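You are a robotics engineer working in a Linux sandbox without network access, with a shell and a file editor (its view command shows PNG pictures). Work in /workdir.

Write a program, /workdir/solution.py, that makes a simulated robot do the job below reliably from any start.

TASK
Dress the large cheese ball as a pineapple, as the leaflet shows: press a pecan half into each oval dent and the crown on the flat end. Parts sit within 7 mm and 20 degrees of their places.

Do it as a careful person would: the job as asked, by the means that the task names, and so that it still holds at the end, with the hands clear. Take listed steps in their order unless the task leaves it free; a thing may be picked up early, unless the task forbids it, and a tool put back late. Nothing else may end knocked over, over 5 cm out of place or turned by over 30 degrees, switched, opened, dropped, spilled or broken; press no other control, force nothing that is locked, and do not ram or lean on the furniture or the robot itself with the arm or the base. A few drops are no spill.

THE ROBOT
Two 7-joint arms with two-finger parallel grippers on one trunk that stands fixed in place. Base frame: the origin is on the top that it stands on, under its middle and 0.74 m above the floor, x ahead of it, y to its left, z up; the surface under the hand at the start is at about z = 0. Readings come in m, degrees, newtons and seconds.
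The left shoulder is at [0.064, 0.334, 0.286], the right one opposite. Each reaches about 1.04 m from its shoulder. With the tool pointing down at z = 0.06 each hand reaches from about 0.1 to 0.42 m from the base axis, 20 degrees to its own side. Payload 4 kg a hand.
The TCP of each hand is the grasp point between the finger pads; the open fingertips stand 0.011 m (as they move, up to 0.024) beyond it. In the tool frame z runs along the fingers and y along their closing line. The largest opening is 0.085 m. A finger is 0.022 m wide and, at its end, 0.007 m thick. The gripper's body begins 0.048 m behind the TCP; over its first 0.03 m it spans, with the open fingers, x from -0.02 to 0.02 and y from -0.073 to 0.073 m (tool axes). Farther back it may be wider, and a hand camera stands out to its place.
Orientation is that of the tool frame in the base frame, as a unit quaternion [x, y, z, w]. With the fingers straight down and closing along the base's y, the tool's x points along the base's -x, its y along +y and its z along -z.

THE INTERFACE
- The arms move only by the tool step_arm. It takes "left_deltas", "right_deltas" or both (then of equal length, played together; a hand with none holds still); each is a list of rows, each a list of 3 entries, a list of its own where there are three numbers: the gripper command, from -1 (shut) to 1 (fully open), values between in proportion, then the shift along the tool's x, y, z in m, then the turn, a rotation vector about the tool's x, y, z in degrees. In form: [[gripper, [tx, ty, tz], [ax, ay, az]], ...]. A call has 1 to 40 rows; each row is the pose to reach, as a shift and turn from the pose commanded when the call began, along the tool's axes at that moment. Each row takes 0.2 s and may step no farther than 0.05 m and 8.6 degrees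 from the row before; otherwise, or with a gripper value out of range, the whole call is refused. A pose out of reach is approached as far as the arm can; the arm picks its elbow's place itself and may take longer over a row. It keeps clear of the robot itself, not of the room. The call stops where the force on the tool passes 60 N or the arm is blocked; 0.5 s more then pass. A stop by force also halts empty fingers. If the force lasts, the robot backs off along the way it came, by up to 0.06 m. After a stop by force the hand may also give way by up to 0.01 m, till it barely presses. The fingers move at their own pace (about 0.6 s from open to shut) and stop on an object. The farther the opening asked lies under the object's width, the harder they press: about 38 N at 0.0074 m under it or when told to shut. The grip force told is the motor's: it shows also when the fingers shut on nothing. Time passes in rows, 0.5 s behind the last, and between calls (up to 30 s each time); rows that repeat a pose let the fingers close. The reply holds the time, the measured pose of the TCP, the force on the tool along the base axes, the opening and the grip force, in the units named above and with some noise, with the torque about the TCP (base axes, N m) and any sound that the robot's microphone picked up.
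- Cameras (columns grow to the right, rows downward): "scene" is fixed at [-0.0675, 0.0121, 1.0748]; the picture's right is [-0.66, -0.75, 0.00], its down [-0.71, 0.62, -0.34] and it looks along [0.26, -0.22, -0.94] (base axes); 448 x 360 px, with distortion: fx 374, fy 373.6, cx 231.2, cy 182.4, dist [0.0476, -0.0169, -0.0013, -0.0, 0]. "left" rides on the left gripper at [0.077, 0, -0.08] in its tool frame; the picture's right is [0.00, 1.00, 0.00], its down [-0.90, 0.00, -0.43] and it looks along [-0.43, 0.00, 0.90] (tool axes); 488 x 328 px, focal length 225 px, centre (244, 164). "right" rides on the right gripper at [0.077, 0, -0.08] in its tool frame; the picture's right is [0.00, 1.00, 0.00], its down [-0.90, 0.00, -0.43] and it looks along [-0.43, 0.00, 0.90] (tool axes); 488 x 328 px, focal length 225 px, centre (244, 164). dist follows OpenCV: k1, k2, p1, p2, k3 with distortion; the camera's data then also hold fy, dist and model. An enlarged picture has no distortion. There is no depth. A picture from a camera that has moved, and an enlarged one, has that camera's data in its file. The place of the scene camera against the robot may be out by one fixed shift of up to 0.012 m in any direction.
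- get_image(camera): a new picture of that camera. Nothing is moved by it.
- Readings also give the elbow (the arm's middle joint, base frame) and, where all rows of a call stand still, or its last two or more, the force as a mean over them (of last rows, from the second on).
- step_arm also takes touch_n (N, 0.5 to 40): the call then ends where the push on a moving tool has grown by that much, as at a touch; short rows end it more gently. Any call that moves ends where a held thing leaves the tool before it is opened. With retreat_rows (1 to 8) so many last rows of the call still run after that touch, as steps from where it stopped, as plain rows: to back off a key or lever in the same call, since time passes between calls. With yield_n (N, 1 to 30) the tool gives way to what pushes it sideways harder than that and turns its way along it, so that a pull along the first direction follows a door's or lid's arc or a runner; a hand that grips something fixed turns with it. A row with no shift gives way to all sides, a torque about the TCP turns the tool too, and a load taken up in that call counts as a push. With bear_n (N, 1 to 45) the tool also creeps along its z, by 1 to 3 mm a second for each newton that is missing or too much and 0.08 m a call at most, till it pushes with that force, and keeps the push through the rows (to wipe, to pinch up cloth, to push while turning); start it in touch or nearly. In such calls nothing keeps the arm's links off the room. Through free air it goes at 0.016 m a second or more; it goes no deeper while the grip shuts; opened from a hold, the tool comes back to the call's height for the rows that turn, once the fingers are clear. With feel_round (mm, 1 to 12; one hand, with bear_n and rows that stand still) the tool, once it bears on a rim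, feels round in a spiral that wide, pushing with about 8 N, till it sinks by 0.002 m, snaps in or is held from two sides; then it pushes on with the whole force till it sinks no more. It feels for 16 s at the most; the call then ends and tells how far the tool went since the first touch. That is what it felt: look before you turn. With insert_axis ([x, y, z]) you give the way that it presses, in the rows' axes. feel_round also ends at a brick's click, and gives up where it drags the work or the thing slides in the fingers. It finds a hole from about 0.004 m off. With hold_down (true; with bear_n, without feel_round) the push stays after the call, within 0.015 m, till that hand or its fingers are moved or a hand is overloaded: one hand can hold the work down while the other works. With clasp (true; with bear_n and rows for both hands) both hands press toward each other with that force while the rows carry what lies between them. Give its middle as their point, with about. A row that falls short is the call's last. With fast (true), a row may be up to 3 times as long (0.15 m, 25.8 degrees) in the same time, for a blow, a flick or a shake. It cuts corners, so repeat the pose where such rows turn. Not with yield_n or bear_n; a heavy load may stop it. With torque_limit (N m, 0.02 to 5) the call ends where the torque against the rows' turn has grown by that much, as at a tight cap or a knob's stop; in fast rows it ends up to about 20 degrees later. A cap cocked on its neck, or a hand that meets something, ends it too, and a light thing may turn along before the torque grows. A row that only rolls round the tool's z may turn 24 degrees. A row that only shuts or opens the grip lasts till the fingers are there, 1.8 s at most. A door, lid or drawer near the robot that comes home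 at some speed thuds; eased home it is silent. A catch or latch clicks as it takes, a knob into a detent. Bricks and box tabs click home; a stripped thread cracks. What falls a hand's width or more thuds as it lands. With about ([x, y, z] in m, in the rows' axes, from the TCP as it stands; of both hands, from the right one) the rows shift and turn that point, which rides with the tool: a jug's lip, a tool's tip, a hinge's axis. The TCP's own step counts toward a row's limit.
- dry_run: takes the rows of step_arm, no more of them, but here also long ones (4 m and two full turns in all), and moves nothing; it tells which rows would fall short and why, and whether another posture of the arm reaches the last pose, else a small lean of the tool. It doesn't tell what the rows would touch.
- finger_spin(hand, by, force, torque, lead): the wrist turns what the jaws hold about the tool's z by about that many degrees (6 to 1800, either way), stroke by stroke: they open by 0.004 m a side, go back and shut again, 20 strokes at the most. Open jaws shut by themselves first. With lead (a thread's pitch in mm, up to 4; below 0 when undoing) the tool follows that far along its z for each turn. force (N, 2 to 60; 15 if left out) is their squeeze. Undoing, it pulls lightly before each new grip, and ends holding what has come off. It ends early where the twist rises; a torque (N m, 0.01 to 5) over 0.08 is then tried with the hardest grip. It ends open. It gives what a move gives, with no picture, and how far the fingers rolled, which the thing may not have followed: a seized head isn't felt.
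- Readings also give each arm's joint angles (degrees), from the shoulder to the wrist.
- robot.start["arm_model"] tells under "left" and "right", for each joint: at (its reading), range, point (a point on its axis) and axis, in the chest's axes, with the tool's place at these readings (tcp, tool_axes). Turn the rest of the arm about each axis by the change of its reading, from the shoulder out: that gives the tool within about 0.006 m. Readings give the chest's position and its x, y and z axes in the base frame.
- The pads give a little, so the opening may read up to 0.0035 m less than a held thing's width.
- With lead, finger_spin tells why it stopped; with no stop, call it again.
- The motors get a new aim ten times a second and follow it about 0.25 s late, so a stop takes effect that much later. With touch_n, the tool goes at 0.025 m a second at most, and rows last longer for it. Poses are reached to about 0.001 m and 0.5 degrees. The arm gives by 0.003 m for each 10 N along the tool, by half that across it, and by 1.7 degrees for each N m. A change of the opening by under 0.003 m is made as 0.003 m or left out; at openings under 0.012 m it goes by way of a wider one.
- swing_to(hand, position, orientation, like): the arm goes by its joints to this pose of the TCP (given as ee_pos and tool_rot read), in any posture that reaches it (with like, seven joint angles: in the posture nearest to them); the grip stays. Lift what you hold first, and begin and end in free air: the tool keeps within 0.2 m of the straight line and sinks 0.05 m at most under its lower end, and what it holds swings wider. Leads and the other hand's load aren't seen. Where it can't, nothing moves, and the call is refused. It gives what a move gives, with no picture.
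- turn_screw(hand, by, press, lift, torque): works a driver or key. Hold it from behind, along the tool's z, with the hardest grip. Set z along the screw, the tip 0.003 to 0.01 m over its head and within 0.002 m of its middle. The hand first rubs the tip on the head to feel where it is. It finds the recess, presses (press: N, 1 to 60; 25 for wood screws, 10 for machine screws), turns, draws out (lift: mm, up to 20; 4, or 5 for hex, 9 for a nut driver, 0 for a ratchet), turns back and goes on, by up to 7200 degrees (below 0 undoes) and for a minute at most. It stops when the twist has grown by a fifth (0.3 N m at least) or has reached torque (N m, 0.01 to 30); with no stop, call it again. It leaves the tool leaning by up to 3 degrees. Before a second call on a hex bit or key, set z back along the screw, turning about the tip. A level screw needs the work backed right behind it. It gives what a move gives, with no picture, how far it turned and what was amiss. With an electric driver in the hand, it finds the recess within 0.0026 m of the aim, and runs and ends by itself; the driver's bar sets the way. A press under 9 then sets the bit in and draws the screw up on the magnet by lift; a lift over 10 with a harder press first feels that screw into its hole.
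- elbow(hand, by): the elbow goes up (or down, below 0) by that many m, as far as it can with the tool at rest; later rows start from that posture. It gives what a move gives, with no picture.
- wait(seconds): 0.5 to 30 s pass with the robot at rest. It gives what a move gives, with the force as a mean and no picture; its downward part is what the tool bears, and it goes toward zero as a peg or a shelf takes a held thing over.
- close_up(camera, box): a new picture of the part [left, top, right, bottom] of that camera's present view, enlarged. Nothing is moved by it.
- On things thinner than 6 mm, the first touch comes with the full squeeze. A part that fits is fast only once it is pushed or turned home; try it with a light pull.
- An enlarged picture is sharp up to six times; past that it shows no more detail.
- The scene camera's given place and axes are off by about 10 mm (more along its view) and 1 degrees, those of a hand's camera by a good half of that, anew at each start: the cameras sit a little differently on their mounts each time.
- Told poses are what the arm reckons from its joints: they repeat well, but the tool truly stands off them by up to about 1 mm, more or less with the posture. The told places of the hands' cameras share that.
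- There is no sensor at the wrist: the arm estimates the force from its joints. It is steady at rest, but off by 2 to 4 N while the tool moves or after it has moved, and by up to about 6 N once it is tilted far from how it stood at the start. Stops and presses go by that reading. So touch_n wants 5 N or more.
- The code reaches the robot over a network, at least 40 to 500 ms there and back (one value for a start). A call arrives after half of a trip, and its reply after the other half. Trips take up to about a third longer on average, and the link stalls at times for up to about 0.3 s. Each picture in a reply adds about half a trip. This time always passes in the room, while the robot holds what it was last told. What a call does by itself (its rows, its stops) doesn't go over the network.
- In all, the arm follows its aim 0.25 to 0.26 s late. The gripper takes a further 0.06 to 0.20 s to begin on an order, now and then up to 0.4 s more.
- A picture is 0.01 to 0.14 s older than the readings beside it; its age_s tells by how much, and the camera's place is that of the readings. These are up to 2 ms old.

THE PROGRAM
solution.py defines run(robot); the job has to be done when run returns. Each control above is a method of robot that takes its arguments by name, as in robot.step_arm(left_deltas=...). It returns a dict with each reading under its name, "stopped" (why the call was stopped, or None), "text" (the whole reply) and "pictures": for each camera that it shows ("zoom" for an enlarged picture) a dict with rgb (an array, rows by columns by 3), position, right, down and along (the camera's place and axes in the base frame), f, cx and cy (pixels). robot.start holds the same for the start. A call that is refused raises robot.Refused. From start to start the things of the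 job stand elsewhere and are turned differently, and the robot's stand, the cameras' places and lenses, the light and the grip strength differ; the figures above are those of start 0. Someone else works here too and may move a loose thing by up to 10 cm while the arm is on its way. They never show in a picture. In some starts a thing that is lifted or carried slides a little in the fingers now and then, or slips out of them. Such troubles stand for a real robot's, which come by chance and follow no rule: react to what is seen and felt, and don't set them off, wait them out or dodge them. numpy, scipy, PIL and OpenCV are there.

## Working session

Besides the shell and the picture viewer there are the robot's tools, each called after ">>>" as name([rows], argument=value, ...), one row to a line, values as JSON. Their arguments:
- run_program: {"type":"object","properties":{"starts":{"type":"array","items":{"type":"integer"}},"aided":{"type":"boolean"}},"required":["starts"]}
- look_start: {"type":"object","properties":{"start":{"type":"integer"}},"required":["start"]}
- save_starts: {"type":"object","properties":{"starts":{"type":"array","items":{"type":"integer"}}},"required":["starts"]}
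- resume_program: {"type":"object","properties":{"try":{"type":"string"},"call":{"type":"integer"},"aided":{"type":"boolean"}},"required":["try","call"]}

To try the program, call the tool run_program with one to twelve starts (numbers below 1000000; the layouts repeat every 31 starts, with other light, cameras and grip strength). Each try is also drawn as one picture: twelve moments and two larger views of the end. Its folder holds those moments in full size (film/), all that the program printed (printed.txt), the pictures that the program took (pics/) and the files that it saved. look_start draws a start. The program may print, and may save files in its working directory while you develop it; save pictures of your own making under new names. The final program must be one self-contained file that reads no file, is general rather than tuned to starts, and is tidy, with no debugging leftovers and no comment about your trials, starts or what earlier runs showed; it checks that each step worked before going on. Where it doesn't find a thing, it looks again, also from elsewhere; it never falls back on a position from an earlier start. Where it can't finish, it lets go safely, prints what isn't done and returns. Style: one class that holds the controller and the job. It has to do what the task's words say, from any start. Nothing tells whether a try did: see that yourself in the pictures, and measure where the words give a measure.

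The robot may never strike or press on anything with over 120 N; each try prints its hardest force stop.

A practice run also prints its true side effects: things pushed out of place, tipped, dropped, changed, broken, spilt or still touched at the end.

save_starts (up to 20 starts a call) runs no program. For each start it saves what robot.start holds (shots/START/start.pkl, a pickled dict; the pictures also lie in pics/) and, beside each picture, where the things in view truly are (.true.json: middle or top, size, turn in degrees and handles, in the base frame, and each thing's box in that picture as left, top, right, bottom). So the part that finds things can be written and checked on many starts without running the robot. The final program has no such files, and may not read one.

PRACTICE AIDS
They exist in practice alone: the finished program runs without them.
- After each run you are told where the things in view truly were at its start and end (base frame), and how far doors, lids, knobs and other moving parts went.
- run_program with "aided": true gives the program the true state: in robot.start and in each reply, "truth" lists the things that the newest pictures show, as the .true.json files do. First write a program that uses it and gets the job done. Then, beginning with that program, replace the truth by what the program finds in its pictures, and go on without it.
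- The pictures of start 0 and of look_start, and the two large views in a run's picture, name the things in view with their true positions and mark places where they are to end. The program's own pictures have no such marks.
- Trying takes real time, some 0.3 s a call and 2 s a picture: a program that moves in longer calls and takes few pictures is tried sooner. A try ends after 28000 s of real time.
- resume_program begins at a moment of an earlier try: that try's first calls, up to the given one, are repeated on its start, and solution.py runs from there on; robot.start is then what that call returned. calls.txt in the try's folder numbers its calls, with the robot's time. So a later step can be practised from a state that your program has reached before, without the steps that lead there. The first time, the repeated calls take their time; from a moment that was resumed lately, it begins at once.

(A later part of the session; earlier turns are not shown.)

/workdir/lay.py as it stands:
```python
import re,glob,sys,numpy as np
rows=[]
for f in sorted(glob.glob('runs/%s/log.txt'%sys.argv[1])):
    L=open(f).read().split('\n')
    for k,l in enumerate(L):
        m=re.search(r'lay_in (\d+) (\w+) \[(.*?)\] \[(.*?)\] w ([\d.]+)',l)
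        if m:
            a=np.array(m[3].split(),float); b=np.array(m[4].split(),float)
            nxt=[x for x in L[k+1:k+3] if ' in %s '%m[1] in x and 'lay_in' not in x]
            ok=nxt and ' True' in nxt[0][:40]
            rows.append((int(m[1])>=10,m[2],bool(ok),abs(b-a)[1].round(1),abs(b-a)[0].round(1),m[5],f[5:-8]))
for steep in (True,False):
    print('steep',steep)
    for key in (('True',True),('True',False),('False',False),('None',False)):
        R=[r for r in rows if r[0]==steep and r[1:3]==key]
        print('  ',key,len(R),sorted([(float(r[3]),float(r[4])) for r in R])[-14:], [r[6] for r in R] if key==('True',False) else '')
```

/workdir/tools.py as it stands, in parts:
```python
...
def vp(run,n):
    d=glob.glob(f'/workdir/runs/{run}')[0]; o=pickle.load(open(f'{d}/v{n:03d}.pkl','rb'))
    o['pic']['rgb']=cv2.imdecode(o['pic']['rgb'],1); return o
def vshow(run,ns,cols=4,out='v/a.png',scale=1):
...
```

>>> run_program(starts=[0,2,3,4,5,9,10,11,13,14,21,26], aided=true)

```text
start 0: the program ran to its end; ended at 743 s after 476 calls; force stops 0; side effects: none; picture: runs/059_start0/film.png
truly, at the start (base frame, m): large cheese ball middle [0.361, -0.223, 0.029], turned -92.0 degrees; pecan half middle [0.399, -0.002, 0.005], turned -148.0 degrees; pecan half middle [0.337, -0.458, 0.013], turned 23.0 degrees; pecan half middle [0.371, 0.065, 0.009], turned -85.0 degrees; pecan half middle [0.166, -0.213, 0.005], turned -157.0 degrees; pecan half middle [0.448, 0.013, 0.005], turned 107.0 degrees; pecan half middle [0.503, -0.594, 0.005], turned -155.0 degrees; pecan half middle [0.415, 0.065, 0.005], turned 32.0 degrees; pecan half middle [0.504, -0.276, 0.005], turned -28.0 degrees; pecan half middle [0.359, 0.248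, 0.005], turned 56.0 degrees; pecan half middle [0.5, -0.023, 0.005], turned 40.0 degrees; pecan half middle [0.188, -0.01, 0.005], turned 31.0 degrees; pecan half middle [0.37, -0.524, 0.013], turned -26.0 degrees; pineapple crown middle [0.498, -0.497, 0.05], turned 180.0 degrees; pecan board middle [0.344, -0.548, 0.004], turned -99.0 degrees; leaflet middle [0.636, -0.21, 0.133], turned -90.0 degrees
truly, at the end (base frame, m): large cheese ball middle [0.361, -0.222, 0.029], turned -92.0 degrees; pecan half middle [0.337, -0.458, 0.013], turned 23.0 degrees; pecan half middle [0.166, -0.213, 0.005], turned -157.0 degrees; pecan half middle [0.414, -0.197, 0.045], turned -93.0 degrees; pecan half middle [0.31, -0.194, 0.045], turned -91.0 degrees; pecan half middle [0.504, -0.276, 0.005], turned -28.0 degrees; pecan half middle [0.416, -0.155, 0.042], turned -86.0 degrees; pecan half middle [0.127, -0.407, 0.005], turned -128.0 degrees; pecan half middle [0.5, -0.023, 0.005], turned 40.0 degrees; pecan half middle [0.311, -0.151, 0.042], turned -98.0 degrees; pecan half middle [0.188, -0.01, 0.005], turned 31.0 degrees; pecan half middle [0.37, -0.524, 0.013], turned -26.0 degrees; pineapple crown middle [0.498, -0.497, 0.05], turned 180.0 degrees; pecan board middle [0.287, 0.124, 0.004], turned -92.0 degrees; leaflet middle [0.636, -0.21, 0.133], turned -90.0 degrees; pecan board middle [0.344, -0.548, 0.004], turned -99.0 degrees

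start 2: the program ran to its end; ended at 1110 s after 487 calls; force stops 0; side effects: none; picture: runs/059_start2/film.png
truly, at the start (base frame, m): large cheese ball middle [0.41, -0.126, 0.029], turned -92.0 degrees; pecan half middle [0.372, -0.347, 0.013], turned -18.0 degrees; pecan half middle [0.236, -0.1, 0.005], turned -174.0 degrees; pecan half middle [0.252, -0.034, 0.005], turned -105.0 degrees; pecan half middle [0.571, 0.143, 0.005], turned 51.0 degrees; pecan half middle [0.441, 0.172, 0.005], turned -85.0 degrees; pecan half middle [0.402, -0.395, 0.013], turned 105.0 degrees; pecan half middle [0.489, 0.163, 0.005], turned 138.0 degrees; pecan half middle [0.373, 0.127, 0.005], turned 50.0 degrees; pineapple crown middle [0.616, -0.377, 0.05], turned 178.0 degrees; pecan board middle [0.343, -0.437, 0.004], turned -95.0 degrees; leaflet middle [0.631, -0.104, 0.133], turned -91.0 degrees; pecan board middle [0.29, 0.218, 0.004], turned -55.0 degrees
truly, at the end (base frame, m): large cheese ball middle [0.41, -0.126, 0.029], turned -92.0 degrees; pecan half middle [0.139, -0.019, 0.005], turned 138.0 degrees; pecan half middle [0.372, -0.347, 0.013], turned -18.0 degrees; pecan half middle [0.236, -0.1, 0.005], turned -174.0 degrees; pecan half middle [0.252, -0.034, 0.005], turned -105.0 degrees; pecan half middle [0.208, 0.068, 0.005], turned -3.0 degrees; pecan half middle [0.188, -0.188, 0.005], turned -149.0 degrees; pecan half middle [0.571, 0.143, 0.005], turned 51.0 degrees; pecan half middle [0.441, 0.172, 0.005], turned -85.0 degrees; pecan half middle [0.525, -0.056, 0.005], turned 94.0 degrees; pecan half middle [0.373, 0.127, 0.005], turned 50.0 degrees; pecan board middle [0.343, -0.437, 0.004], turned -95.0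 degrees; leaflet middle [0.631, -0.104, 0.133], turned -91.0 degrees

start 3: the program ran to its end; ended at 946 s after 492 calls; force stops 0; side effects: none; picture: runs/059_start3/film.png
truly, at the start (base frame, m): large cheese ball middle [0.275, -0.21, 0.029], turned -90.0 degrees; pecan half middle [0.127, -0.085, 0.005], turned -48.0 degrees; pecan half middle [0.297, -0.562, 0.013], turned 124.0 degrees; pecan half middle [0.144, 0.249, 0.009], turned 103.0 degrees; pecan half middle [0.227, -0.501, 0.013], turned 154.0 degrees; pecan half middle [-0.001, -0.396, 0.005], turned -12.0 degrees; pecan half middle [0.419, 0.07, 0.005], turned -153.0 degrees; pecan half middle [0.119, -0.27, 0.005], turned -87.0 degrees; pecan half middle [0.161, 0.043, 0.009], turned 0.0 degrees; pecan half middle [0.315, 0.008, 0.005], turned -7.0 degrees; pecan half middle [0.405, -0.422, 0.005], turned 156.0 degrees; pecan half middle [0.47, 0.063, 0.005], turned 96.0 degrees; pecan half middle [0.41, -0.233, 0.005], turned 31.0 degrees; pineapple crown middle [0.498, -0.555, 0.05], turned -20.0 degrees; leaflet middle [0.544, -0.21, 0.133], turned -91.0 degrees; pecan board middle [0.222, -0.542, 0.004], turned -93.0 degrees
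truly, at the end (base frame, m): large cheese ball middle [0.275, -0.21, 0.029], turned -90.0 degrees; pecan half middle [0.127, -0.085, 0.005], turned -48.0 degrees; pecan half middle [0.297, -0.562, 0.013], turned 124.0 degrees; pecan half middle [0.327, -0.141, 0.042], turned -84.0 degrees; pecan half middle [0.227, -0.501, 0.013], turned 154.0 degrees; pecan half middle [-0.001, -0.396, 0.005], turned -12.0 degrees; pecan half middle [0.222, -0.142, 0.042], turned 84.0 degrees; pecan half middle [0.119, -0.27, 0.005], turned -87.0 degrees; pecan half middle [0.161, 0.043, 0.009], turned 0.0 degrees; pecan half middle [0.208, -0.601, 0.013], turned -48.0 degrees; pecan half middle [0.223, -0.184, 0.045], turned 91.0 degrees; pecan half middle [0.405, -0.422, 0.005], turned 156.0 degrees; pecan half middle [0.328, -0.182, 0.045], turned 89.0 degrees; pecan half middle [0.41, -0.233, 0.005], turned 31.0 degrees; pineapple crown middle [0.498, -0.555, 0.05], turned -20.0 degrees; leaflet middle [0.544, -0.21, 0.133], turned -91.0 degrees

start 4: the program ran to its end; ended at 948 s after 500 calls; force stops 0; side effects: none; picture: runs/059_start4/film.png
truly, at the start (base frame, m): large cheese ball middle [0.342, -0.123, 0.029], turned -47.0 degrees; pecan half middle [0.225, 0.085, 0.005], turned 131.0 degrees; pecan half middle [0.713, -0.087, 0.005], turned 35.0 degrees; pecan half middle [0.096, 0.058, 0.013], turned -114.0 degrees; pecan half middle [0.504, -0.332, 0.013], turned 100.0 degrees; pecan half middle [0.195, 0.04, 0.005], turned -127.0 degrees; pecan half middle [0.565, -0.264, 0.013], turned -6.0 degrees; pecan half middle [0.165, 0.153, 0.013], turned -135.0 degrees; pecan half middle [0.45, -0.437, 0.005], turned -66.0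 degrees; pecan half middle [0.006, 0.192, 0.01], turned -88.0 degrees; pecan half middle [0.589, -0.538, 0.005], turned -128.0 degrees; pecan half middle [0.054, 0.212, 0.013], turned 128.0 degrees; pecan half middle [0.309, -0.297, 0.005], turned -33.0 degrees; pecan half middle [0.407, 0.032, 0.005], turned -28.0 degrees; pecan half middle [0.565, -0.119, 0.005], turned -38.0 degrees; pineapple crown middle [0.682, -0.275, 0.05], turned -26.0 degrees
truly, at the end (base frame, m): large cheese ball middle [0.342, -0.123, 0.029], turned -47.0 degrees; pecan half middle [0.362, -0.068, 0.045], turned 132.0 degrees; pecan half middle [0.096, 0.058, 0.013], turned -114.0 degrees; pecan half middle [0.285, -0.14, 0.045], turned -46.0 degrees; pecan half middle [0.165, 0.153, 0.013], turned -135.0 degrees; pecan half middle [0.45, -0.437, 0.005], turned -66.0 degrees; pecan half middle [0.256, -0.109, 0.042], turned -53.0 degrees; pecan half middle [0.332, -0.036, 0.042], turned -41.0 degrees; pecan half middle [0.054, 0.212, 0.013], turned 128.0 degrees; pecan half middle [0.309, -0.297, 0.005], turned -33.0 degrees; pecan half middle [0.407, 0.032, 0.005], turned -28.0 degrees; pineapple crown middle [0.682, -0.275, 0.05], turned -26.0 degrees; leaflet middle [0.531, 0.096, 0.133], turned -44.0 degrees; pecan board middle [0.082, 0.127, 0.004], turned -44.0 degrees; pecan board middle [0.544, -0.346, 0.004], turned -45.0 degrees

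start 5: the program ran to its end; ended at 636 s after 432 calls; force stops 0; side effects: none; picture: runs/059_start5/film.png
truly, at the start (base frame, m): large cheese ball middle [0.191, 0.047, 0.029], turned -88.0 degrees; pecan half middle [0.397, 0.115, 0.005], turned 16.0 degrees; pecan half middle [0.275, -0.314, 0.013], turned 171.0 degrees; pecan half middle [0.317, 0.323, 0.013], turned -179.0 degrees; pecan half middle [0.315, -0.233, 0.009], turned 11.0 degrees; pecan half middle [0.27, 0.48, 0.013], turned 152.0 degrees; pecan half middle [0.374, -0.342, 0.005], turned 9.0 degrees; pecan half middle [0.398, 0.067, 0.005], turned -23.0 degrees; pecan half middle [0.357, -0.045, 0.005], turned -118.0 degrees; pecan half middle [0.233, 0.443, 0.013], turned 178.0 degrees; pecan half middle [0.395, -0.11, 0.005], turned 6.0 degrees; pecan half middle [0.348, 0.18, 0.005], turned -99.0 degrees; pecan half middle [0.174, -0.291, 0.013], turned 14.0 degrees; pecan half middle [0.315, 0.438, 0.013], turned 1.0 degrees; pecan half middle [0.382, -0.226, 0.005], turned 88.0 degrees; pineapple crown middle [0.265, -0.459, 0.05], turned 65.0 degrees
truly, at the end (base frame, m): large cheese ball middle [0.191, 0.047, 0.029], turned -88.0 degrees; pecan half middle [0.275, -0.314, 0.013], turned 171.0 degrees; pecan half middle [0.317, 0.323, 0.013], turned -179.0 degrees; pecan half middle [0.315, -0.233, 0.009], turned 11.0 degrees; pecan half middle [0.241, 0.118, 0.042], turned -82.0 degrees; pecan half middle [0.138, 0.072, 0.045], turned 93.0 degrees; pecan half middle [0.398, 0.067, 0.005], turned -23.0 degrees; pecan half middle [0.357, -0.045, 0.005], turned -118.0 degrees; pecan half middle [0.233, 0.443, 0.013], turned 178.0 degrees; pecan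 half middle [0.395, -0.11, 0.005], turned 6.0 degrees; pecan half middle [0.349, 0.175, 0.005], turned -100.0 degrees; pecan half middle [0.342, 0.199, 0.005], turned 11.0 degrees; pecan half middle [0.243, 0.074, 0.045], turned -90.0 degrees; pecan half middle [0.136, 0.115, 0.042], turned 85.0 degrees; pineapple crown middle [0.265, -0.459, 0.05], turned 65.0 degrees; leaflet middle [0.578, -0.001, 0.133], turned -88.0 degrees

start 9: the program ran to its end; ended at 987 s after 627 calls; force stops 0; side effects: none; picture: runs/059_start9/film.png
truly, at the start (base frame, m): large cheese ball middle [0.275, -0.21, 0.029], turned -90.0 degrees; pecan half middle [0.113, -0.148, 0.005], turned 123.0 degrees; pecan half middle [0.058, -0.533, 0.005], turned -80.0 degrees; pecan half middle [0.119, -0.202, 0.005], turned 125.0 degrees; pecan half middle [0.258, -0.618, 0.011], turned -137.0 degrees; pecan half middle [0.344, 0.048, 0.005], turned 76.0 degrees; pecan half middle [0.132, -0.577, 0.005], turned 143.0 degrees; pecan half middle [0.079, 0.191, 0.005], turned -92.0 degrees; pecan half middle [-0.02, -0.307, 0.005], turned -64.0 degrees; pecan half middle [0.051, -0.152, 0.005], turned 89.0 degrees; pecan half middle [0.289, -0.681, 0.005], turned 25.0 degrees; pecan half middle [0.249, 0.06, 0.013], turned -146.0 degrees; pecan half middle [0.047, -0.205, 0.005], turned 161.0 degrees; pecan half middle [0.462, 0.037, 0.005], turned 8.0 degrees; pecan half middle [0.184, -0.452, 0.013], turned 79.0 degrees; pineapple crown middle [0.391, -0.575, 0.05], turned 20.0 degrees
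truly, at the end (base frame, m): large cheese ball middle [0.275, -0.21, 0.029], turned -90.0 degrees; pecan half middle [0.113, -0.148, 0.005], turned 123.0 degrees; pecan half middle [0.058, -0.533, 0.005], turned -80.0 degrees; pecan half middle [0.119, -0.202, 0.005], turned 125.0 degrees; pecan half middle [0.258, -0.618, 0.011], turned -137.0 degrees; pecan half middle [0.329, -0.184, 0.045], turned -91.0 degrees; pecan half middle [0.132, -0.577, 0.005], turned 143.0 degrees; pecan half middle [0.079, 0.191, 0.005], turned -92.0 degrees; pecan half middle [-0.02, -0.307, 0.005], turned -64.0 degrees; pecan half middle [0.222, -0.141, 0.042], turned 84.0 degrees; pecan half middle [0.289, -0.681, 0.005], turned 25.0 degrees; pecan half middle [0.329, -0.141, 0.042], turned 96.0 degrees; pecan half middle [0.047, -0.205, 0.005], turned 161.0 degrees; pecan half middle [0.223, -0.184, 0.045], turned 91.0 degrees; pecan half middle [0.184, -0.452, 0.013], turned 79.0 degrees; pineapple crown middle [0.391, -0.575, 0.05], turned 20.0 degrees

start 10: the program ran to its end; ended at 851 s after 416 calls; force stops 0; side effects: none; picture: runs/059_start10/film.png
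truly, at the start (base frame, m): large cheese ball middle [0.361, -0.084, 0.029], turned -46.0 degrees; pecan half middle [0.708, -0.132, 0.005], turned 125.0 degrees; pecan half middle [0.284, -0.23, 0.005], turned -95.0 degrees; pecan half middle [0.321, -0.49, 0.005], turned 110.0 degrees; pecan half middle [0.277, 0.179, 0.005], turned -38.0 degrees; pecan half middle [0.37, -0.469, 0.005], turned 127.0 degrees; pecan half middle [0.13, -0.156, 0.005], turned 63.0 degrees; pecan half middle [0.612, -0.461, 0.009], turned 50.0 degrees; pecan half middle [0.082, -0.04, 0.005], turned 146.0 degrees; pecan half middle [0.731, -0.286, 0.005], turned -161.0 degrees; pecan half middle [0.05, 0.181, 0.013], turned 160.0 degrees; pecan half middle [0.594, -0.308, 0.013], turned -15.0 degrees; pecan half middle [0.15, 0.032, 0.013], turned -5.0 degrees; pecan half middle [0.236, -0.37, 0.005], turned -71.0 degrees; pineapple crown middle [0.617, -0.234, 0.05], turned -167.0 degrees; leaflet middle [0.524, 0.064, 0.133], turned -46.0 degrees
truly, at the end (base frame, m): large cheese ball middle [0.361, -0.084, 0.029], turned -46.0 degrees; pecan half middle [0.708, -0.132, 0.005], turned 125.0 degrees; pecan half middle [0.284, -0.23, 0.005], turned -95.0 degrees; pecan half middle [0.321, -0.49, 0.005], turned 110.0 degrees; pecan half middle [0.277, 0.179, 0.005], turned -38.0 degrees; pecan half middle [0.37, -0.469, 0.005], turned 127.0 degrees; pecan half middle [0.13, -0.156, 0.005], turned 63.0 degrees; pecan half middle [0.603, -0.548, 0.005], turned 70.0 degrees; pecan half middle [0.082, -0.04, 0.005], turned 146.0 degrees; pecan half middle [0.731, -0.286, 0.005], turned -161.0 degrees; pecan half middle [0.05, 0.181, 0.013], turned 160.0 degrees; pecan half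 middle [0.594, -0.308, 0.013], turned -15.0 degrees; pecan half middle [0.342, -0.32, 0.005], turned 135.0 degrees; pecan half middle [0.236, -0.37, 0.005], turned -71.0 degrees; pineapple crown middle [0.617, -0.234, 0.05], turned -167.0 degrees; pecan board middle [0.556, -0.375, 0.004], turned -50.0 degrees

start 11: the program ran to its end; ended at 1050 s after 546 calls; force stops 0; side effects: none; picture: runs/059_start11/film.png
truly, at the start (base frame, m): large cheese ball middle [0.383, -0.127, 0.029], turned -90.0 degrees; pecan half middle [0.218, -0.129, 0.005], turned -164.0 degrees; pecan half middle [0.208, -0.21, 0.005], turned 5.0 degrees; pecan half middle [0.196, 0.012, 0.005], turned 155.0 degrees; pecan half middle [0.279, -0.506, 0.009], turned 179.0 degrees; pecan half middle [0.33, 0.183, 0.013], turned 165.0 degrees; pecan half middle [0.508, -0.397, 0.005], turned 84.0 degrees; pecan half middle [0.355, 0.388, 0.005], turned -66.0 degrees; pecan half middle [0.253, -0.562, 0.005], turned 102.0 degrees; pecan half middle [0.142, -0.028, 0.005], turned -149.0 degrees; pecan half middle [0.173, -0.457, 0.005], turned -59.0 degrees; pecan half middle [0.342, 0.231, 0.013], turned -134.0 degrees; pecan half middle [0.512, -0.34, 0.005], turned -101.0 degrees; pecan half middle [0.482, 0.172, 0.005], turned -146.0 degrees; pecan half middle [0.337, -0.463, 0.013], turned 4.0 degrees; pineapple crown middle [0.591, -0.397, 0.05], turned 101.0 degrees
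truly, at the end (base frame, m): large cheese ball middle [0.382, -0.126, 0.029], turned -90.0 degrees; pecan half middle [0.218, -0.129, 0.005], turned -164.0 degrees; pecan half middle [0.208, -0.21, 0.005], turned 5.0 degrees; pecan half middle [0.196, 0.012, 0.005], turned 155.0 degrees; pecan half middle [0.14, 0.08, 0.005], turned -45.0 degrees; pecan half middle [0.331, -0.056, 0.042], turned 83.0 degrees; pecan half middle [0.508, -0.397, 0.005], turned 84.0 degrees; pecan half middle [0.442, 0.414, 0.005], turned -62.0 degrees; pecan half middle [0.435, -0.101, 0.045], turned -92.0 degrees; pecan half middle [0.142, -0.028, 0.005], turned -149.0 degrees; pecan half middle [0.173, -0.457, 0.005], turned -59.0 degrees; pecan half middle [0.295, -0.098, 0.015], turned 87.0 degrees; pecan half middle [0.435, -0.06, 0.042], turned -85.0 degrees; pecan half middle [0.337, -0.463, 0.013], turned 4.0 degrees; leaflet middle [0.61, -0.087, 0.133], turned -92.0 degrees; pecan board middle [0.337, 0.213, 0.004], turned -92.0 degrees

start 13: the program ran to its end; ended at 1105 s after 618 calls; force stops 0; side effects: none; picture: runs/059_start13/film.png
truly, at the start (base frame, m): large cheese ball middle [0.326, -0.184, 0.029], turned -145.0 degrees; pecan half middle [0.224, 0.013, 0.005], turned -96.0 degrees; pecan half middle [0.684, -0.318, 0.005], turned 87.0 degrees; pecan half middle [0.304, 0.079, 0.005], turned -12.0 degrees; pecan half middle [0.522, -0.351, 0.013], turned -60.0 degrees; pecan half middle [0.175, -0.012, 0.005], turned 11.0 degrees; pecan half middle [0.365, -0.397, 0.005], turned -118.0 degrees; pecan half middle [-0.098, 0.107, 0.005], turned 176.0 degrees; pecan half middle [0.415, -0.556, 0.005], turned 123.0 degrees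; pecan half middle [0.269, 0.184, 0.005], turned -174.0 degrees; pecan half middle [0.336, -0.439, 0.005], turned -154.0 degrees; pecan half middle [0.055, -0.122, 0.005], turned -126.0 degrees; pecan half middle [0.453, -0.513, 0.005], turned -152.0 degrees; pecan half middle [0.042, 0.167, 0.013], turned -176.0 degrees; pecan half middle [0.597, -0.228, 0.005], turned -11.0 degrees; pineapple crown middle [0.679, -0.164, 0.05], turned 127.0 degrees
truly, at the end (base frame, m): large cheese ball middle [0.326, -0.183, 0.029], turned -145.0 degrees; pecan half middle [0.224, 0.013, 0.005], turned -96.0 degrees; pecan half middle [0.384, -0.24, 0.013], turned -153.0 degrees; pecan half middle [0.304, 0.079, 0.005], turned -12.0 degrees; pecan half middle [0.522, -0.351, 0.013], turned -60.0 degrees; pecan half middle [0.175, -0.012, 0.005], turned 11.0 degrees; pecan half middle [0.365, -0.397, 0.005], turned -118.0 degrees; pecan half middle [-0.098, 0.107, 0.005], turned 176.0 degrees; pecan half middle [0.414, -0.187, 0.041], turned 41.0 degrees; pecan half middle [0.319, -0.124, 0.045], turned -143.0 degrees; pecan half middle [0.336, -0.439, 0.005], turned -154.0 degrees; pecan half middle [0.055, -0.122, 0.005], turned -126.0 degrees; pecan half middle [0.354, -0.1, 0.042], turned -151.0 degrees; pecan half middle [0.042, 0.167, 0.013], turned -176.0 degrees; pecan half middle [0.401, -0.226, 0.018], turned -171.0 degrees; pineapple crown middle [0.679, -0.164, 0.05], turned 127.0 degrees

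start 14: the program ran to its end; ended at 770 s after 510 calls; force stops 0; side effects: none; picture: runs/059_start14/film.png
truly, at the start (base frame, m): large cheese ball middle [0.401, -0.231, 0.029], turned -89.0 degrees; pecan half middle [0.193, -0.153, 0.005], turned -12.0 degrees; pecan half middle [0.247, -0.282, 0.005], turned -18.0 degrees; pecan half middle [0.257, -0.097, 0.005], turned -130.0 degrees; pecan half middle [0.471, -0.455, 0.005], turned 40.0 degrees; pecan half middle [0.48, 0.021, 0.005], turned -71.0 degrees; pecan half middle [0.337, -0.491, 0.013], turned 165.0 degrees; pecan half middle [0.34, 0.181, 0.01], turned 52.0 degrees; pecan half middle [0.615, -0.51, 0.005], turned -28.0 degrees; pecan half middle [0.22, 0.03, 0.013], turned 30.0 degrees; pecan half middle [0.34, 0.272, 0.005], turned -150.0 degrees; pecan half middle [0.311, 0.118, 0.013], turned -131.0 degrees; pecan half middle [0.399, -0.621, 0.013], turned -178.0 degrees; pineapple crown middle [0.551, -0.449, 0.05], turned -80.0 degrees; leaflet middle [0.632, -0.175, 0.133], turned -95.0 degrees; pecan board middle [0.345, -0.542, 0.004], turned -89.0 degrees
truly, at the end (base frame, m): large cheese ball middle [0.401, -0.23, 0.029], turned -89.0 degrees; pecan half middle [0.193, -0.153, 0.005], turned -12.0 degrees; pecan half middle [0.247, -0.282, 0.005], turned -18.0 degrees; pecan half middle [0.257, -0.097, 0.005], turned -130.0 degrees; pecan half middle [0.471, -0.455, 0.005], turned 40.0 degrees; pecan half middle [0.48, 0.021, 0.005], turned -71.0 degrees; pecan half middle [0.179, -0.08, 0.005], turned -45.0 degrees; pecan half middle [0.22, 0.03, 0.013], turned 30.0 degrees; pecan half middle [0.115, -0.497, 0.005], turned -75.0 degrees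; pecan half middle [0.348, -0.206, 0.045], turned -88.0 degrees; pecan half middle [0.453, -0.162, 0.042], turned -83.0 degrees; pecan half middle [0.347, -0.164, 0.042], turned 85.0 degrees; pecan half middle [0.453, -0.203, 0.045], turned -91.0 degrees; leaflet middle [0.632, -0.175, 0.133], turned -95.0 degrees; pecan board middle [0.285, 0.091, 0.004], turned -111.0 degrees; pecan board middle [0.345, -0.542, 0.004], turned -89.0 degrees

start 21: the program ran to its end; ended at 806 s after 457 calls; force stops 0; side effects: none; picture: runs/059_start21/film.png
truly, at the start (base frame, m): large cheese ball middle [0.344, -0.152, 0.029], turned -93.0 degrees; pecan half middle [0.136, -0.121, 0.005], turned 143.0 degrees; pecan half middle [0.201, 0.128, 0.013], turned -120.0 degrees; pecan half middle [0.346, -0.417, 0.013], turned 97.0 degrees; pecan half middle [0.21, 0.289, 0.009], turned 98.0 degrees; pecan half middle [0.182, -0.355, 0.005], turned 32.0 degrees; pecan half middle [0.517, 0.121, 0.005], turned 15.0 degrees; pecan half middle [0.321, -0.55, 0.013], turned -21.0 degrees; pecan half middle [0.141, -0.181, 0.005], turned 26.0 degrees; pecan half middle [0.356, -0.5, 0.013], turned -132.0 degrees; pecan half middle [0.127, -0.051, 0.005], turned -85.0 degrees; pecan half middle [0.345, 0.328, 0.005], turned 147.0 degrees; pecan half middle [0.415, -0.393, 0.005], turned 166.0 degrees; pineapple crown middle [0.579, -0.482, 0.05], turned -143.0 degrees; leaflet middle [0.577, -0.193, 0.133], turned -89.0 degrees; pecan board middle [0.29, -0.48, 0.004], turned -90.0 degrees
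truly, at the end (base frame, m): large cheese ball middle [0.344, -0.151, 0.029], turned -93.0 degrees; pecan half middle [0.136, -0.121, 0.005], turned 143.0 degrees; pecan half middle [0.124, -0.517, 0.005], turned -179.0 degrees; pecan half middle [0.201, 0.128, 0.013], turned -120.0 degrees; pecan half middle [0.346, -0.417, 0.013], turned 97.0 degrees; pecan half middle [0.398, -0.128, 0.045], turned 86.0 degrees; pecan half middle [0.182, -0.355, 0.005], turned 32.0 degrees; pecan half middle [0.292, -0.123, 0.045], turned -92.0 degrees; pecan half middle [0.399, -0.086, 0.043], turned 93.0 degrees; pecan half middle [0.141, -0.181, 0.005], turned 26.0 degrees; pecan half middle [0.356, -0.5, 0.013], turned -132.0 degrees; pecan half middle [0.084, -0.005, 0.005], turned -112.0 degrees; pecan half middle [0.244, -0.656, 0.005], turned 132.0 degrees; pecan half middle [0.295, -0.081, 0.042], turned -99.0 degrees; pecan half middle [0.415, -0.393, 0.005], turned 166.0 degrees; pineapple crown middle [0.579, -0.482, 0.05], turned -143.0 degrees

start 26: the program ran to its end; ended at 720 s after 462 calls; force stops 0; side effects: none; picture: runs/059_start26/film.png
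truly, at the start (base frame, m): large cheese ball middle [0.272, -0.049, 0.029], turned 15.0 degrees; pecan half middle [0.429, 0.201, 0.005], turned -79.0 degrees; pecan half middle [0.319, -0.409, 0.013], turned 9.0 degrees; pecan half middle [0.491, 0.134, 0.005], turned -170.0 degrees; pecan half middle [0.417, -0.319, 0.005], turned -128.0 degrees; pecan half middle [0.272, 0.152, 0.013], turned 162.0 degrees; pecan half middle [0.36, -0.453, 0.013], turned -143.0 degrees; pecan half middle [0.384, 0.209, 0.013], turned 77.0 degrees; pecan half middle [0.551, -0.328, 0.005], turned -126.0 degrees; pecan half middle [0.179, 0.318, 0.005], turned -51.0 degrees; pecan half middle [0.47, -0.373, 0.005], turned -158.0 degrees; pecan half middle [0.512, -0.131, 0.005], turned 149.0 degrees; pecan half middle [0.391, -0.233, 0.005], turned 161.0 degrees; pecan half middle [0.345, 0.251, 0.013], turned -126.0 degrees; pecan half middle [0.47, -0.48, 0.005], turned 70.0 degrees; pineapple crown middle [0.615, -0.425, 0.05], turned -8.0 degrees
truly, at the end (base frame, m): large cheese ball middle [0.272, -0.049, 0.029], turned 15.0 degrees; pecan half middle [0.429, 0.201, 0.005], turned -79.0 degrees; pecan half middle [0.319, -0.409, 0.013], turned 9.0 degrees; pecan half middle [0.491, 0.134, 0.005], turned -170.0 degrees; pecan half middle [0.417, -0.319, 0.005], turned -128.0 degrees; pecan half middle [0.272, 0.152, 0.013], turned 162.0 degrees; pecan half middle [0.231, -0.006, 0.046], turned 14.0 degrees; pecan half middle [0.384, 0.209, 0.013], turned 77.0 degrees; pecan half middle [0.551, -0.328, 0.005], turned -126.0 degrees; pecan half middle [0.261, -0.107, 0.045], turned 17.0 degrees; pecan half middle [0.47, -0.373, 0.005], turned -158.0 degrees; pecan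 half middle [0.391, -0.233, 0.005], turned 161.0 degrees; pecan half middle [0.219, -0.118, 0.042], turned 10.0 degrees; pecan half middle [0.191, -0.018, 0.042], turned 22.0 degrees; pineapple crown middle [0.615, -0.425, 0.05], turned -8.0 degrees; pecan board middle [0.308, 0.218, 0.004], turned -84.0 degrees
```

```bash
cd /workdir; for d in runs/059_*; do echo "== ${d#runs/059_}: $(grep EPISODE $d/log.txt | awk '{printf "%s:%s/%s ",$5,$6,$7}')"; grep -h "Setback" $d/log.txt | cut -c10-60 | sort | uniq -c | awk '{$1=$1; printf "     %s\n",$0}'; done; python3 lay.py '059_*' | head -5;  for l in 0 3 5 6 7 10 12; do echo lean $l $(grep -A1 "press .* lean $l " runs/059_*/log.txt | grep "lay_in 1[0-3]" | awk '{print $6}' | sort | uniq -c); done
```

```text
== start0: 12:True/197 10:True/104 13:True/145 11:True/91 
== start10: 10:False/63 12:False/48 11:False/210 
     11 it is not under the hand.
     21 it is not where it was seen.
== start11: 11:True/104 12:True/194 13:True/103 10:True/176 
     1 it slipped out of the fingers.
     1 the fingers closed on nothing.
== start13: 12:True/190 13:True/166 11:True/51 10:False/449 
     2 it is not where it was seen.
     1 it slipped out of the fingers.
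     5 its shape is not seen clearly.
== start14: 11:True/105 10:True/86 13:True/185 12:True/168 
== start2: 12:False/995 
     6 no loose pecan is seen.
== start21: 13:True/170 11:True/85 10:True/60 12:True/162 
     1 it slipped out of the fingers.
== start26: 11:True/141 12:True/90 13:True/195 10:True/57 
     1 it is not where it was seen.
     1 the fingers closed on nothing.
== start3: 10:True/75 13:True/176 11:True/123 12:True/192 
     1 no grip fits the pecan.
     1 the fingers closed on nothing.
== start4: 11:True/67 13:True/227 10:True/112 12:True/99 
     1 swing refused: it found no way there; nothing moved
     1 the fingers closed on nothing.
== start5: 12:True/52 11:True/90 13:True/126 10:True/51 
     5 it is not where it was seen.
== start9: 11:True/187 12:True/135 10:True/234 13:True/176 
     1 it slipped out of the fingers.
     1 the fingers closed on nothing.
     1 the pecan does not lie well in its dent.
lean 0 3 False 24 True
lean 3 1 None 7 True
lean 5 2 True
lean 6 2 False 4 True
lean 7
lean 10
lean 12 1 False 2 TrueTraceback (most recent call last):
  File "/workdir/lay.py", line 8, in <module>
    a=np.array(m[3].split(),float); b=np.array(m[4].split(),float)
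                                      ~~~~~~~~^^^^^^^^^^^^^^^^^^^^
ValueError: could not convert string to float: '-1.8]'
```

```bash
cd /workdir && cut -c1-190 runs/059_start10/log.txt | sed -n 12,75p
```

```text
[102 c38 p14] park right
[110 c42 p15]    match True [ 1.8 -0.  -1.5]
[116 c45 p17]    match True [ 0.7 -6.3 -0. ]
[116 c46 p18] fit [34, 12, 88, 65, 74] 0.36 [  0.3579  -0.084  -46.8809] ('left', array([ 1.7, -0.9,  2.8]), array([-0.74,  0.12,  0.23])) ('right', array([ 43.2,  10.3, -21.2]), array([  0.
[116 c46 p18] fit [23, 27, 89, 45, 75] 0.38 [  0.3579  -0.0839 -46.635 ] ('left', array([ 1.4, -0.6,  2.9]), array([-0.65,  0.3 ,  0.01])) ('right', array([30.5,  8.4, -0.9]), array([ 1.71, 
[116 c46 p18] === dent 10
[116 c46 p18] inspect pecan [0.052 0.185 0.008] hints 13
[129 c53 p21]    -> [0.0483 0.1811 0.0126] yaw -21 tilt 0 flat True mis 0.24 [1, 1] true ([0.05, 0.181, 0.013], 160.0, 0)
[129 c53 p21] take right cost 0.0 gap 0.0060 w 0.0181 tilt 5 clear 0.038 
[132 c54 p21] park left
Setback: it is not under the hand.
recover dev [ 0.1  0.  -0.4] F [ 0.5 -1.8 -0.9] w 0.0289 gf 0.0 
[146 c60 p23] === dent 10
[146 c60 p23] inspect pecan [-0.084  0.103  0.008] hints 14
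[148 c63 p25]    route right 5 5.9s [  77.   40.  -45.  101.   26.   48. -131.] [ 136.   47.   -0.   88.   30.   63. -156.]
  SWING DEVIATES call 66 right from [  79.8    4.4  -14.7  112.6   24.5   27.  -154.2] like [ 109.6    1.6   13.6  115.9   18.5   60.4 -155.3] got [  91.6    2.1   -5.3  115.3   19.4   60.8 
  SWING DEVIATES call 67 right from [  91.6    2.1   -5.3  115.3   19.4   60.8 -156.4] like [ 140.3   -1.2   42.7  119.1   12.1   93.9 -155.9] got [  89.4    0.1   -8.   117.9   11.5   93.6 
the right arm took another posture
[173 c71 p26]    -> [-0.0944  0.1003  0.0046] yaw 140 tilt 0 flat True mis 0.46 [1, 1] true ([-0.093, 0.1, 0.005], -39.0, 0)
[173 c71 p26] take right cost 0.0 gap 0.0060 w 0.0181 tilt 5 clear 0.018 
Setback: it is not under the hand.
recover dev [-0.   0.3  0.3] F [-0.6 -0.9  0.7] w 0.0289 gf 0.0 
[195 c79 p28] === dent 10
[195 c79 p28] inspect pecan [ 0.617 -0.455  0.008] hints 14
[217 c89 p32]    -> [ 0.6115 -0.4609  0.0088] yaw 49 tilt 37 flat False mis 0.64 [1, 1] true ([0.603, -0.548, 0.005], 70.0, 0)
[217 c89 p32] take right cost 2.5 gap 0.0060 w 0.0306 tilt 22 clear 0.057 
Setback: it is not under the hand.
recover dev [0.3 0.3 0. ] F [-0.6 -0.9 -0.1] w 0.0407 gf 0.1 
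[222 c93 p34] === dent 10
[222 c93 p34] inspect pecan [ 0.596 -0.56   0.008] hints 17
[232 c100 p38]    -> [ 0.6018 -0.5472  0.0045] yaw 71 tilt 0 flat True mis 0.77 [1, 1, 1] true ([0.603, -0.548, 0.005], 70.0, 0)
[232 c100 p38] take right cost 0.0 gap 0.0060 w 0.0181 tilt 5 clear 0.059 
Setback: it is not under the hand.
recover dev [-0.1 -0.2  0.2] F [-0.3  1.4  1.6] w 0.0277 gf 0.0 
[237 c104 p40] === dent 10
[237 c104 p40] inspect pecan [ 0.361 -0.496  0.008] hints 17
[248 c111 p44]    -> [ 0.3693 -0.4671  0.0044] yaw 128 tilt 0 flat True mis 1.02 [1, 1, 1] true ([0.37, -0.469, 0.005], 127.0, 0)
[248 c111 p44] take right cost 0.0 gap 0.0060 w 0.0181 tilt 5 clear 0.059 
Setback: it is not under the hand.
recover dev [-0.2  0.1  0.4] F [-0.  -1.1  0.4] w 0.0277 gf 0.0 
[252 c114 p46] === dent 10
[252 c114 p46] inspect pecan [ 0.655 -0.565  0.008] hints 14
Setback: it is not where it was seen.
recover dev [ 0.  -0.1 -0.8] F [-1.3  0.3  0.1] w 0.0277 gf 0.0 
[256 c119 p50] MON dropped 10 
recover dev [0. 0. 0.] F [-1.3  0.3  0.1] w 0.0277 gf 0.0 
[256 c119 p50] === dent 10
[269 c124 p51] look_further True 1
[269 c124 p51] inspect pecan [-0.101  0.182  0.008] hints 1
Setback: it is not where it was seen.
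recover dev [ 0.2  0.  -0.4] F [ 0.   0.4 -1.2] w 0.0277 gf 0.1 
[278 c129 p52] === dent 10
[292 c134 p53] look_further True 2
[292 c134 p53] inspect pecan [ 0.255 -0.345  0.008] hints 2
Setback: it is not where it was seen.
recover dev [-0.2  0.4  0.3] F [ 0.   0.6 -0.1] w 0.0277 gf 0.1 
[294 c136 p54] === dent 10
[294 c136 p54] inspect pecan [ 0.105 -0.085  0.008] hints 1
Setback: it is not where it was seen.
recover dev [0.3 0.2 0.4] F [ 0.9  0.1 -1.5] w 0.0277 gf 0.0 
[298 c138 p55] === dent 10
[298 c138 p55] inspect pecan [0.16  0.06  0.008] hints 1
Setback: it is not where it was seen.
recover dev [0.4 1.  0.2] F [ 0.8 -0.5 -1.5] w 0.0277 gf 0.1 
```

```bash
cd /workdir && grep -v "look_further\|park" runs/059_start2/log.txt | cut -c1-190 | sed -n 10,60p
```

```text
[64 c30 p16] fit [105, 81, 75, 54, 263, 141, 126, 158] 0.42 [  0.4108  -0.1254 -91.0216] ('left', array([-3.1, -6.8, -4.7]), array([-0.07,  1.1 , -0.87])) ('right', array([-4. , -4. ,  2.3])
[64 c30 p16] === dent 12
[64 c30 p16] inspect pecan [0.578 0.146 0.008] hints 11
[77 c36 p19]    -> [0.5714 0.1422 0.0047] yaw 51 tilt 0 flat True mis 0.29 [1, 1] true ([0.571, 0.143, 0.005], 51.0, 0)
[77 c36 p19] === dent 12
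[77 c36 p19] inspect pecan [0.49  0.161 0.008] hints 11
[86 c41 p22]    -> [0.4896 0.1628 0.0047] yaw -40 tilt 0 flat True mis 0.27 [1, 1] true ([0.489, 0.163, 0.005], 138.0, 0)
[86 c41 p22] take left cost 0.0 gap 0.0060 w 0.0181 tilt 7 clear 0.038 
    lifted dev [ 0.  -0.   0.7] F [-0.9 -0.2  0.4] w 0.0173 gf 6.5 
[112 c57 p27] MON dropped 12 
recover dev [ 0.3  0.1 -0.2] F [-1.5 -0.3 -1.5] w 0.0316 gf 0.1 
[112 c57 p27] locate_platter
[117 c59 p28]    match True [0. 0. 0.]
[121 c62 p30]    match True [0. 0. 0.]
[126 c65 p32]    match True [0. 0. 0.]
[126 c66 p33] fit [302, 167, 162] 0.54 [  0.4105  -0.1256 -90.9612] ([0.41, -0.126, 0.029], -92.0, 0)
[126 c66 p33] === dent 12
  SWING DEVIATES call 94 right from [ 10.3   3.7  13.4 120.3 -20.1  57.2  75. ] like [ 56.3   0.4  -2.4 130.5 -34.   60.8 142.2] got [ 38.    0.8 -20.8 130.3 -33.9  60.5 142.3] [ 0.0366 -0.0
[337 c157 p64]    route left 3 3.4s [  76.   30.  -39.   96.   16.   54. -148.] [  55.   25. -100.  134.   44.   54.  -93.]
Setback: no loose pecan is seen.
recover dev [0.5 1.  0.6] F [ 1.3  0.6 -0.7] w 0.0316 gf 0.1 
[404 c182 p69] === dent 12
Setback: no loose pecan is seen.
recover dev [ 0.5 -0.1  0.2] F [0.  0.4 0.5] w 0.0853 gf 0.1 
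[585 c258 p91] === dent 12
swing refused: it found no way there; nothing moved
[697 c313 p109]    route right 4 3.7s [ 74.  60.  13.  62.  22.  18. -94.] [-13.  -9.  54. 102.   7.  83. -99.]
Setback: no loose pecan is seen.
recover dev [-0.6 -0.1 -0.2] F [ 0.9 -1.5 -1.9] w 0.0316 gf 0.0 
[778 c344 p115] === dent 12
Setback: no loose pecan is seen.
recover dev [-0.1  0.9  0.4] F [0.3 0.4 1.4] w 0.0853 gf 0.2 
[941 c410 p135] === dent 12
Setback: no loose pecan is seen.
recover dev [ 0.1 -0.1  0.1] F [ 0.8  1.4 -0.1] w 0.0853 gf 0.0 
[1097 c480 p162] === dent 12
Setback: no loose pecan is seen.
recover dev [ 0.3 -0.7 -0.5] F [ 1.9 -0.8 -1. ] w 0.0853 gf 0.1 
[1107 c483 p163] EPISODE 12 False 995
[1107 c486 p166] MON end 
[1107 c486 p166] end real 1027.9968242645264 cpu 77.056701636
```

```bash
cd /workdir && cut -c1-330 runs/059_start10/log.txt | sed -n 1,16p; python3 -c "
from tools import *
vshow('059_start10',range(1,19),cols=5,scale=.62)"; python3 - <<'EOF'
import sys; sys.path.insert(0,'/workdir')
from tools import *
for n in (16,17,20,24,27,28,30):
    try:
        o=vp('059_start2',n); print(n,[t['centre'] for t in o['truth'] if t['name']=='pecan half' and t['centre'][0]>.5 and abs(t['centre'][1]+.05)<.1])
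    except FileNotFoundError: pass
EOF
```

```text
[0 c0 p0] park left
[0 c0 p0]    route left 5 9.7s [ 38.  45.   1.  44.  -0.  92. 142.] [-55. -16.  62. 103.  14.  85. 160.]
[47 c11 p1]    match True [-14.5  22.1   4. ]
[51 c14 p3]    match True [1.9 0.3 1.3]
[60 c18 p5]    match True [ 11.7 -21.4  -0.7]
[63 c21 p7]    match True [-11.4   8.1  -8.2]
[63 c22 p8] park right
[69 c24 p8]    route left 4 6.1s [-52. -18.  62. 103.  16.  85. 157.] [ 24.  23. -27. 111.   5.  40.  38.]
[92 c30 p9]    match True [4.7 1.4 5.7]
[95 c33 p11]    match True [ 1.2 -0.3 -4. ]
[102 c37 p13]    match True [-4.8  1.5  2.4]
[102 c38 p14] park right
[110 c42 p15]    match True [ 1.8 -0.  -1.5]
[116 c45 p17]    match True [ 0.7 -6.3 -0. ]
[116 c46 p18] fit [34, 12, 88, 65, 74] 0.36 [  0.3579  -0.084  -46.8809] ('left', array([ 1.7, -0.9,  2.8]), array([-0.74,  0.12,  0.23])) ('right', array([ 43.2,  10.3, -21.2]), array([  0.26, -12.53,  -5.74])) ([0.361, -0.084, 0.029], -46.0, 0)
[116 c46 p18] fit [23, 27, 89, 45, 75] 0.38 [  0.3579  -0.0839 -46.635 ] ('left', array([ 1.4, -0.6,  2.9]), array([-0.65,  0.3 ,  0.01])) ('right', array([30.5,  8.4, -0.9]), array([ 1.71, -9.06, -2.52])) ([0.361, -0.084, 0.029], -46.0, 0)
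16 []
17 []
20 []
24 []
28 [[0.525, -0.056, 0.005]]
30 [[0.525, -0.056, 0.005]]
```

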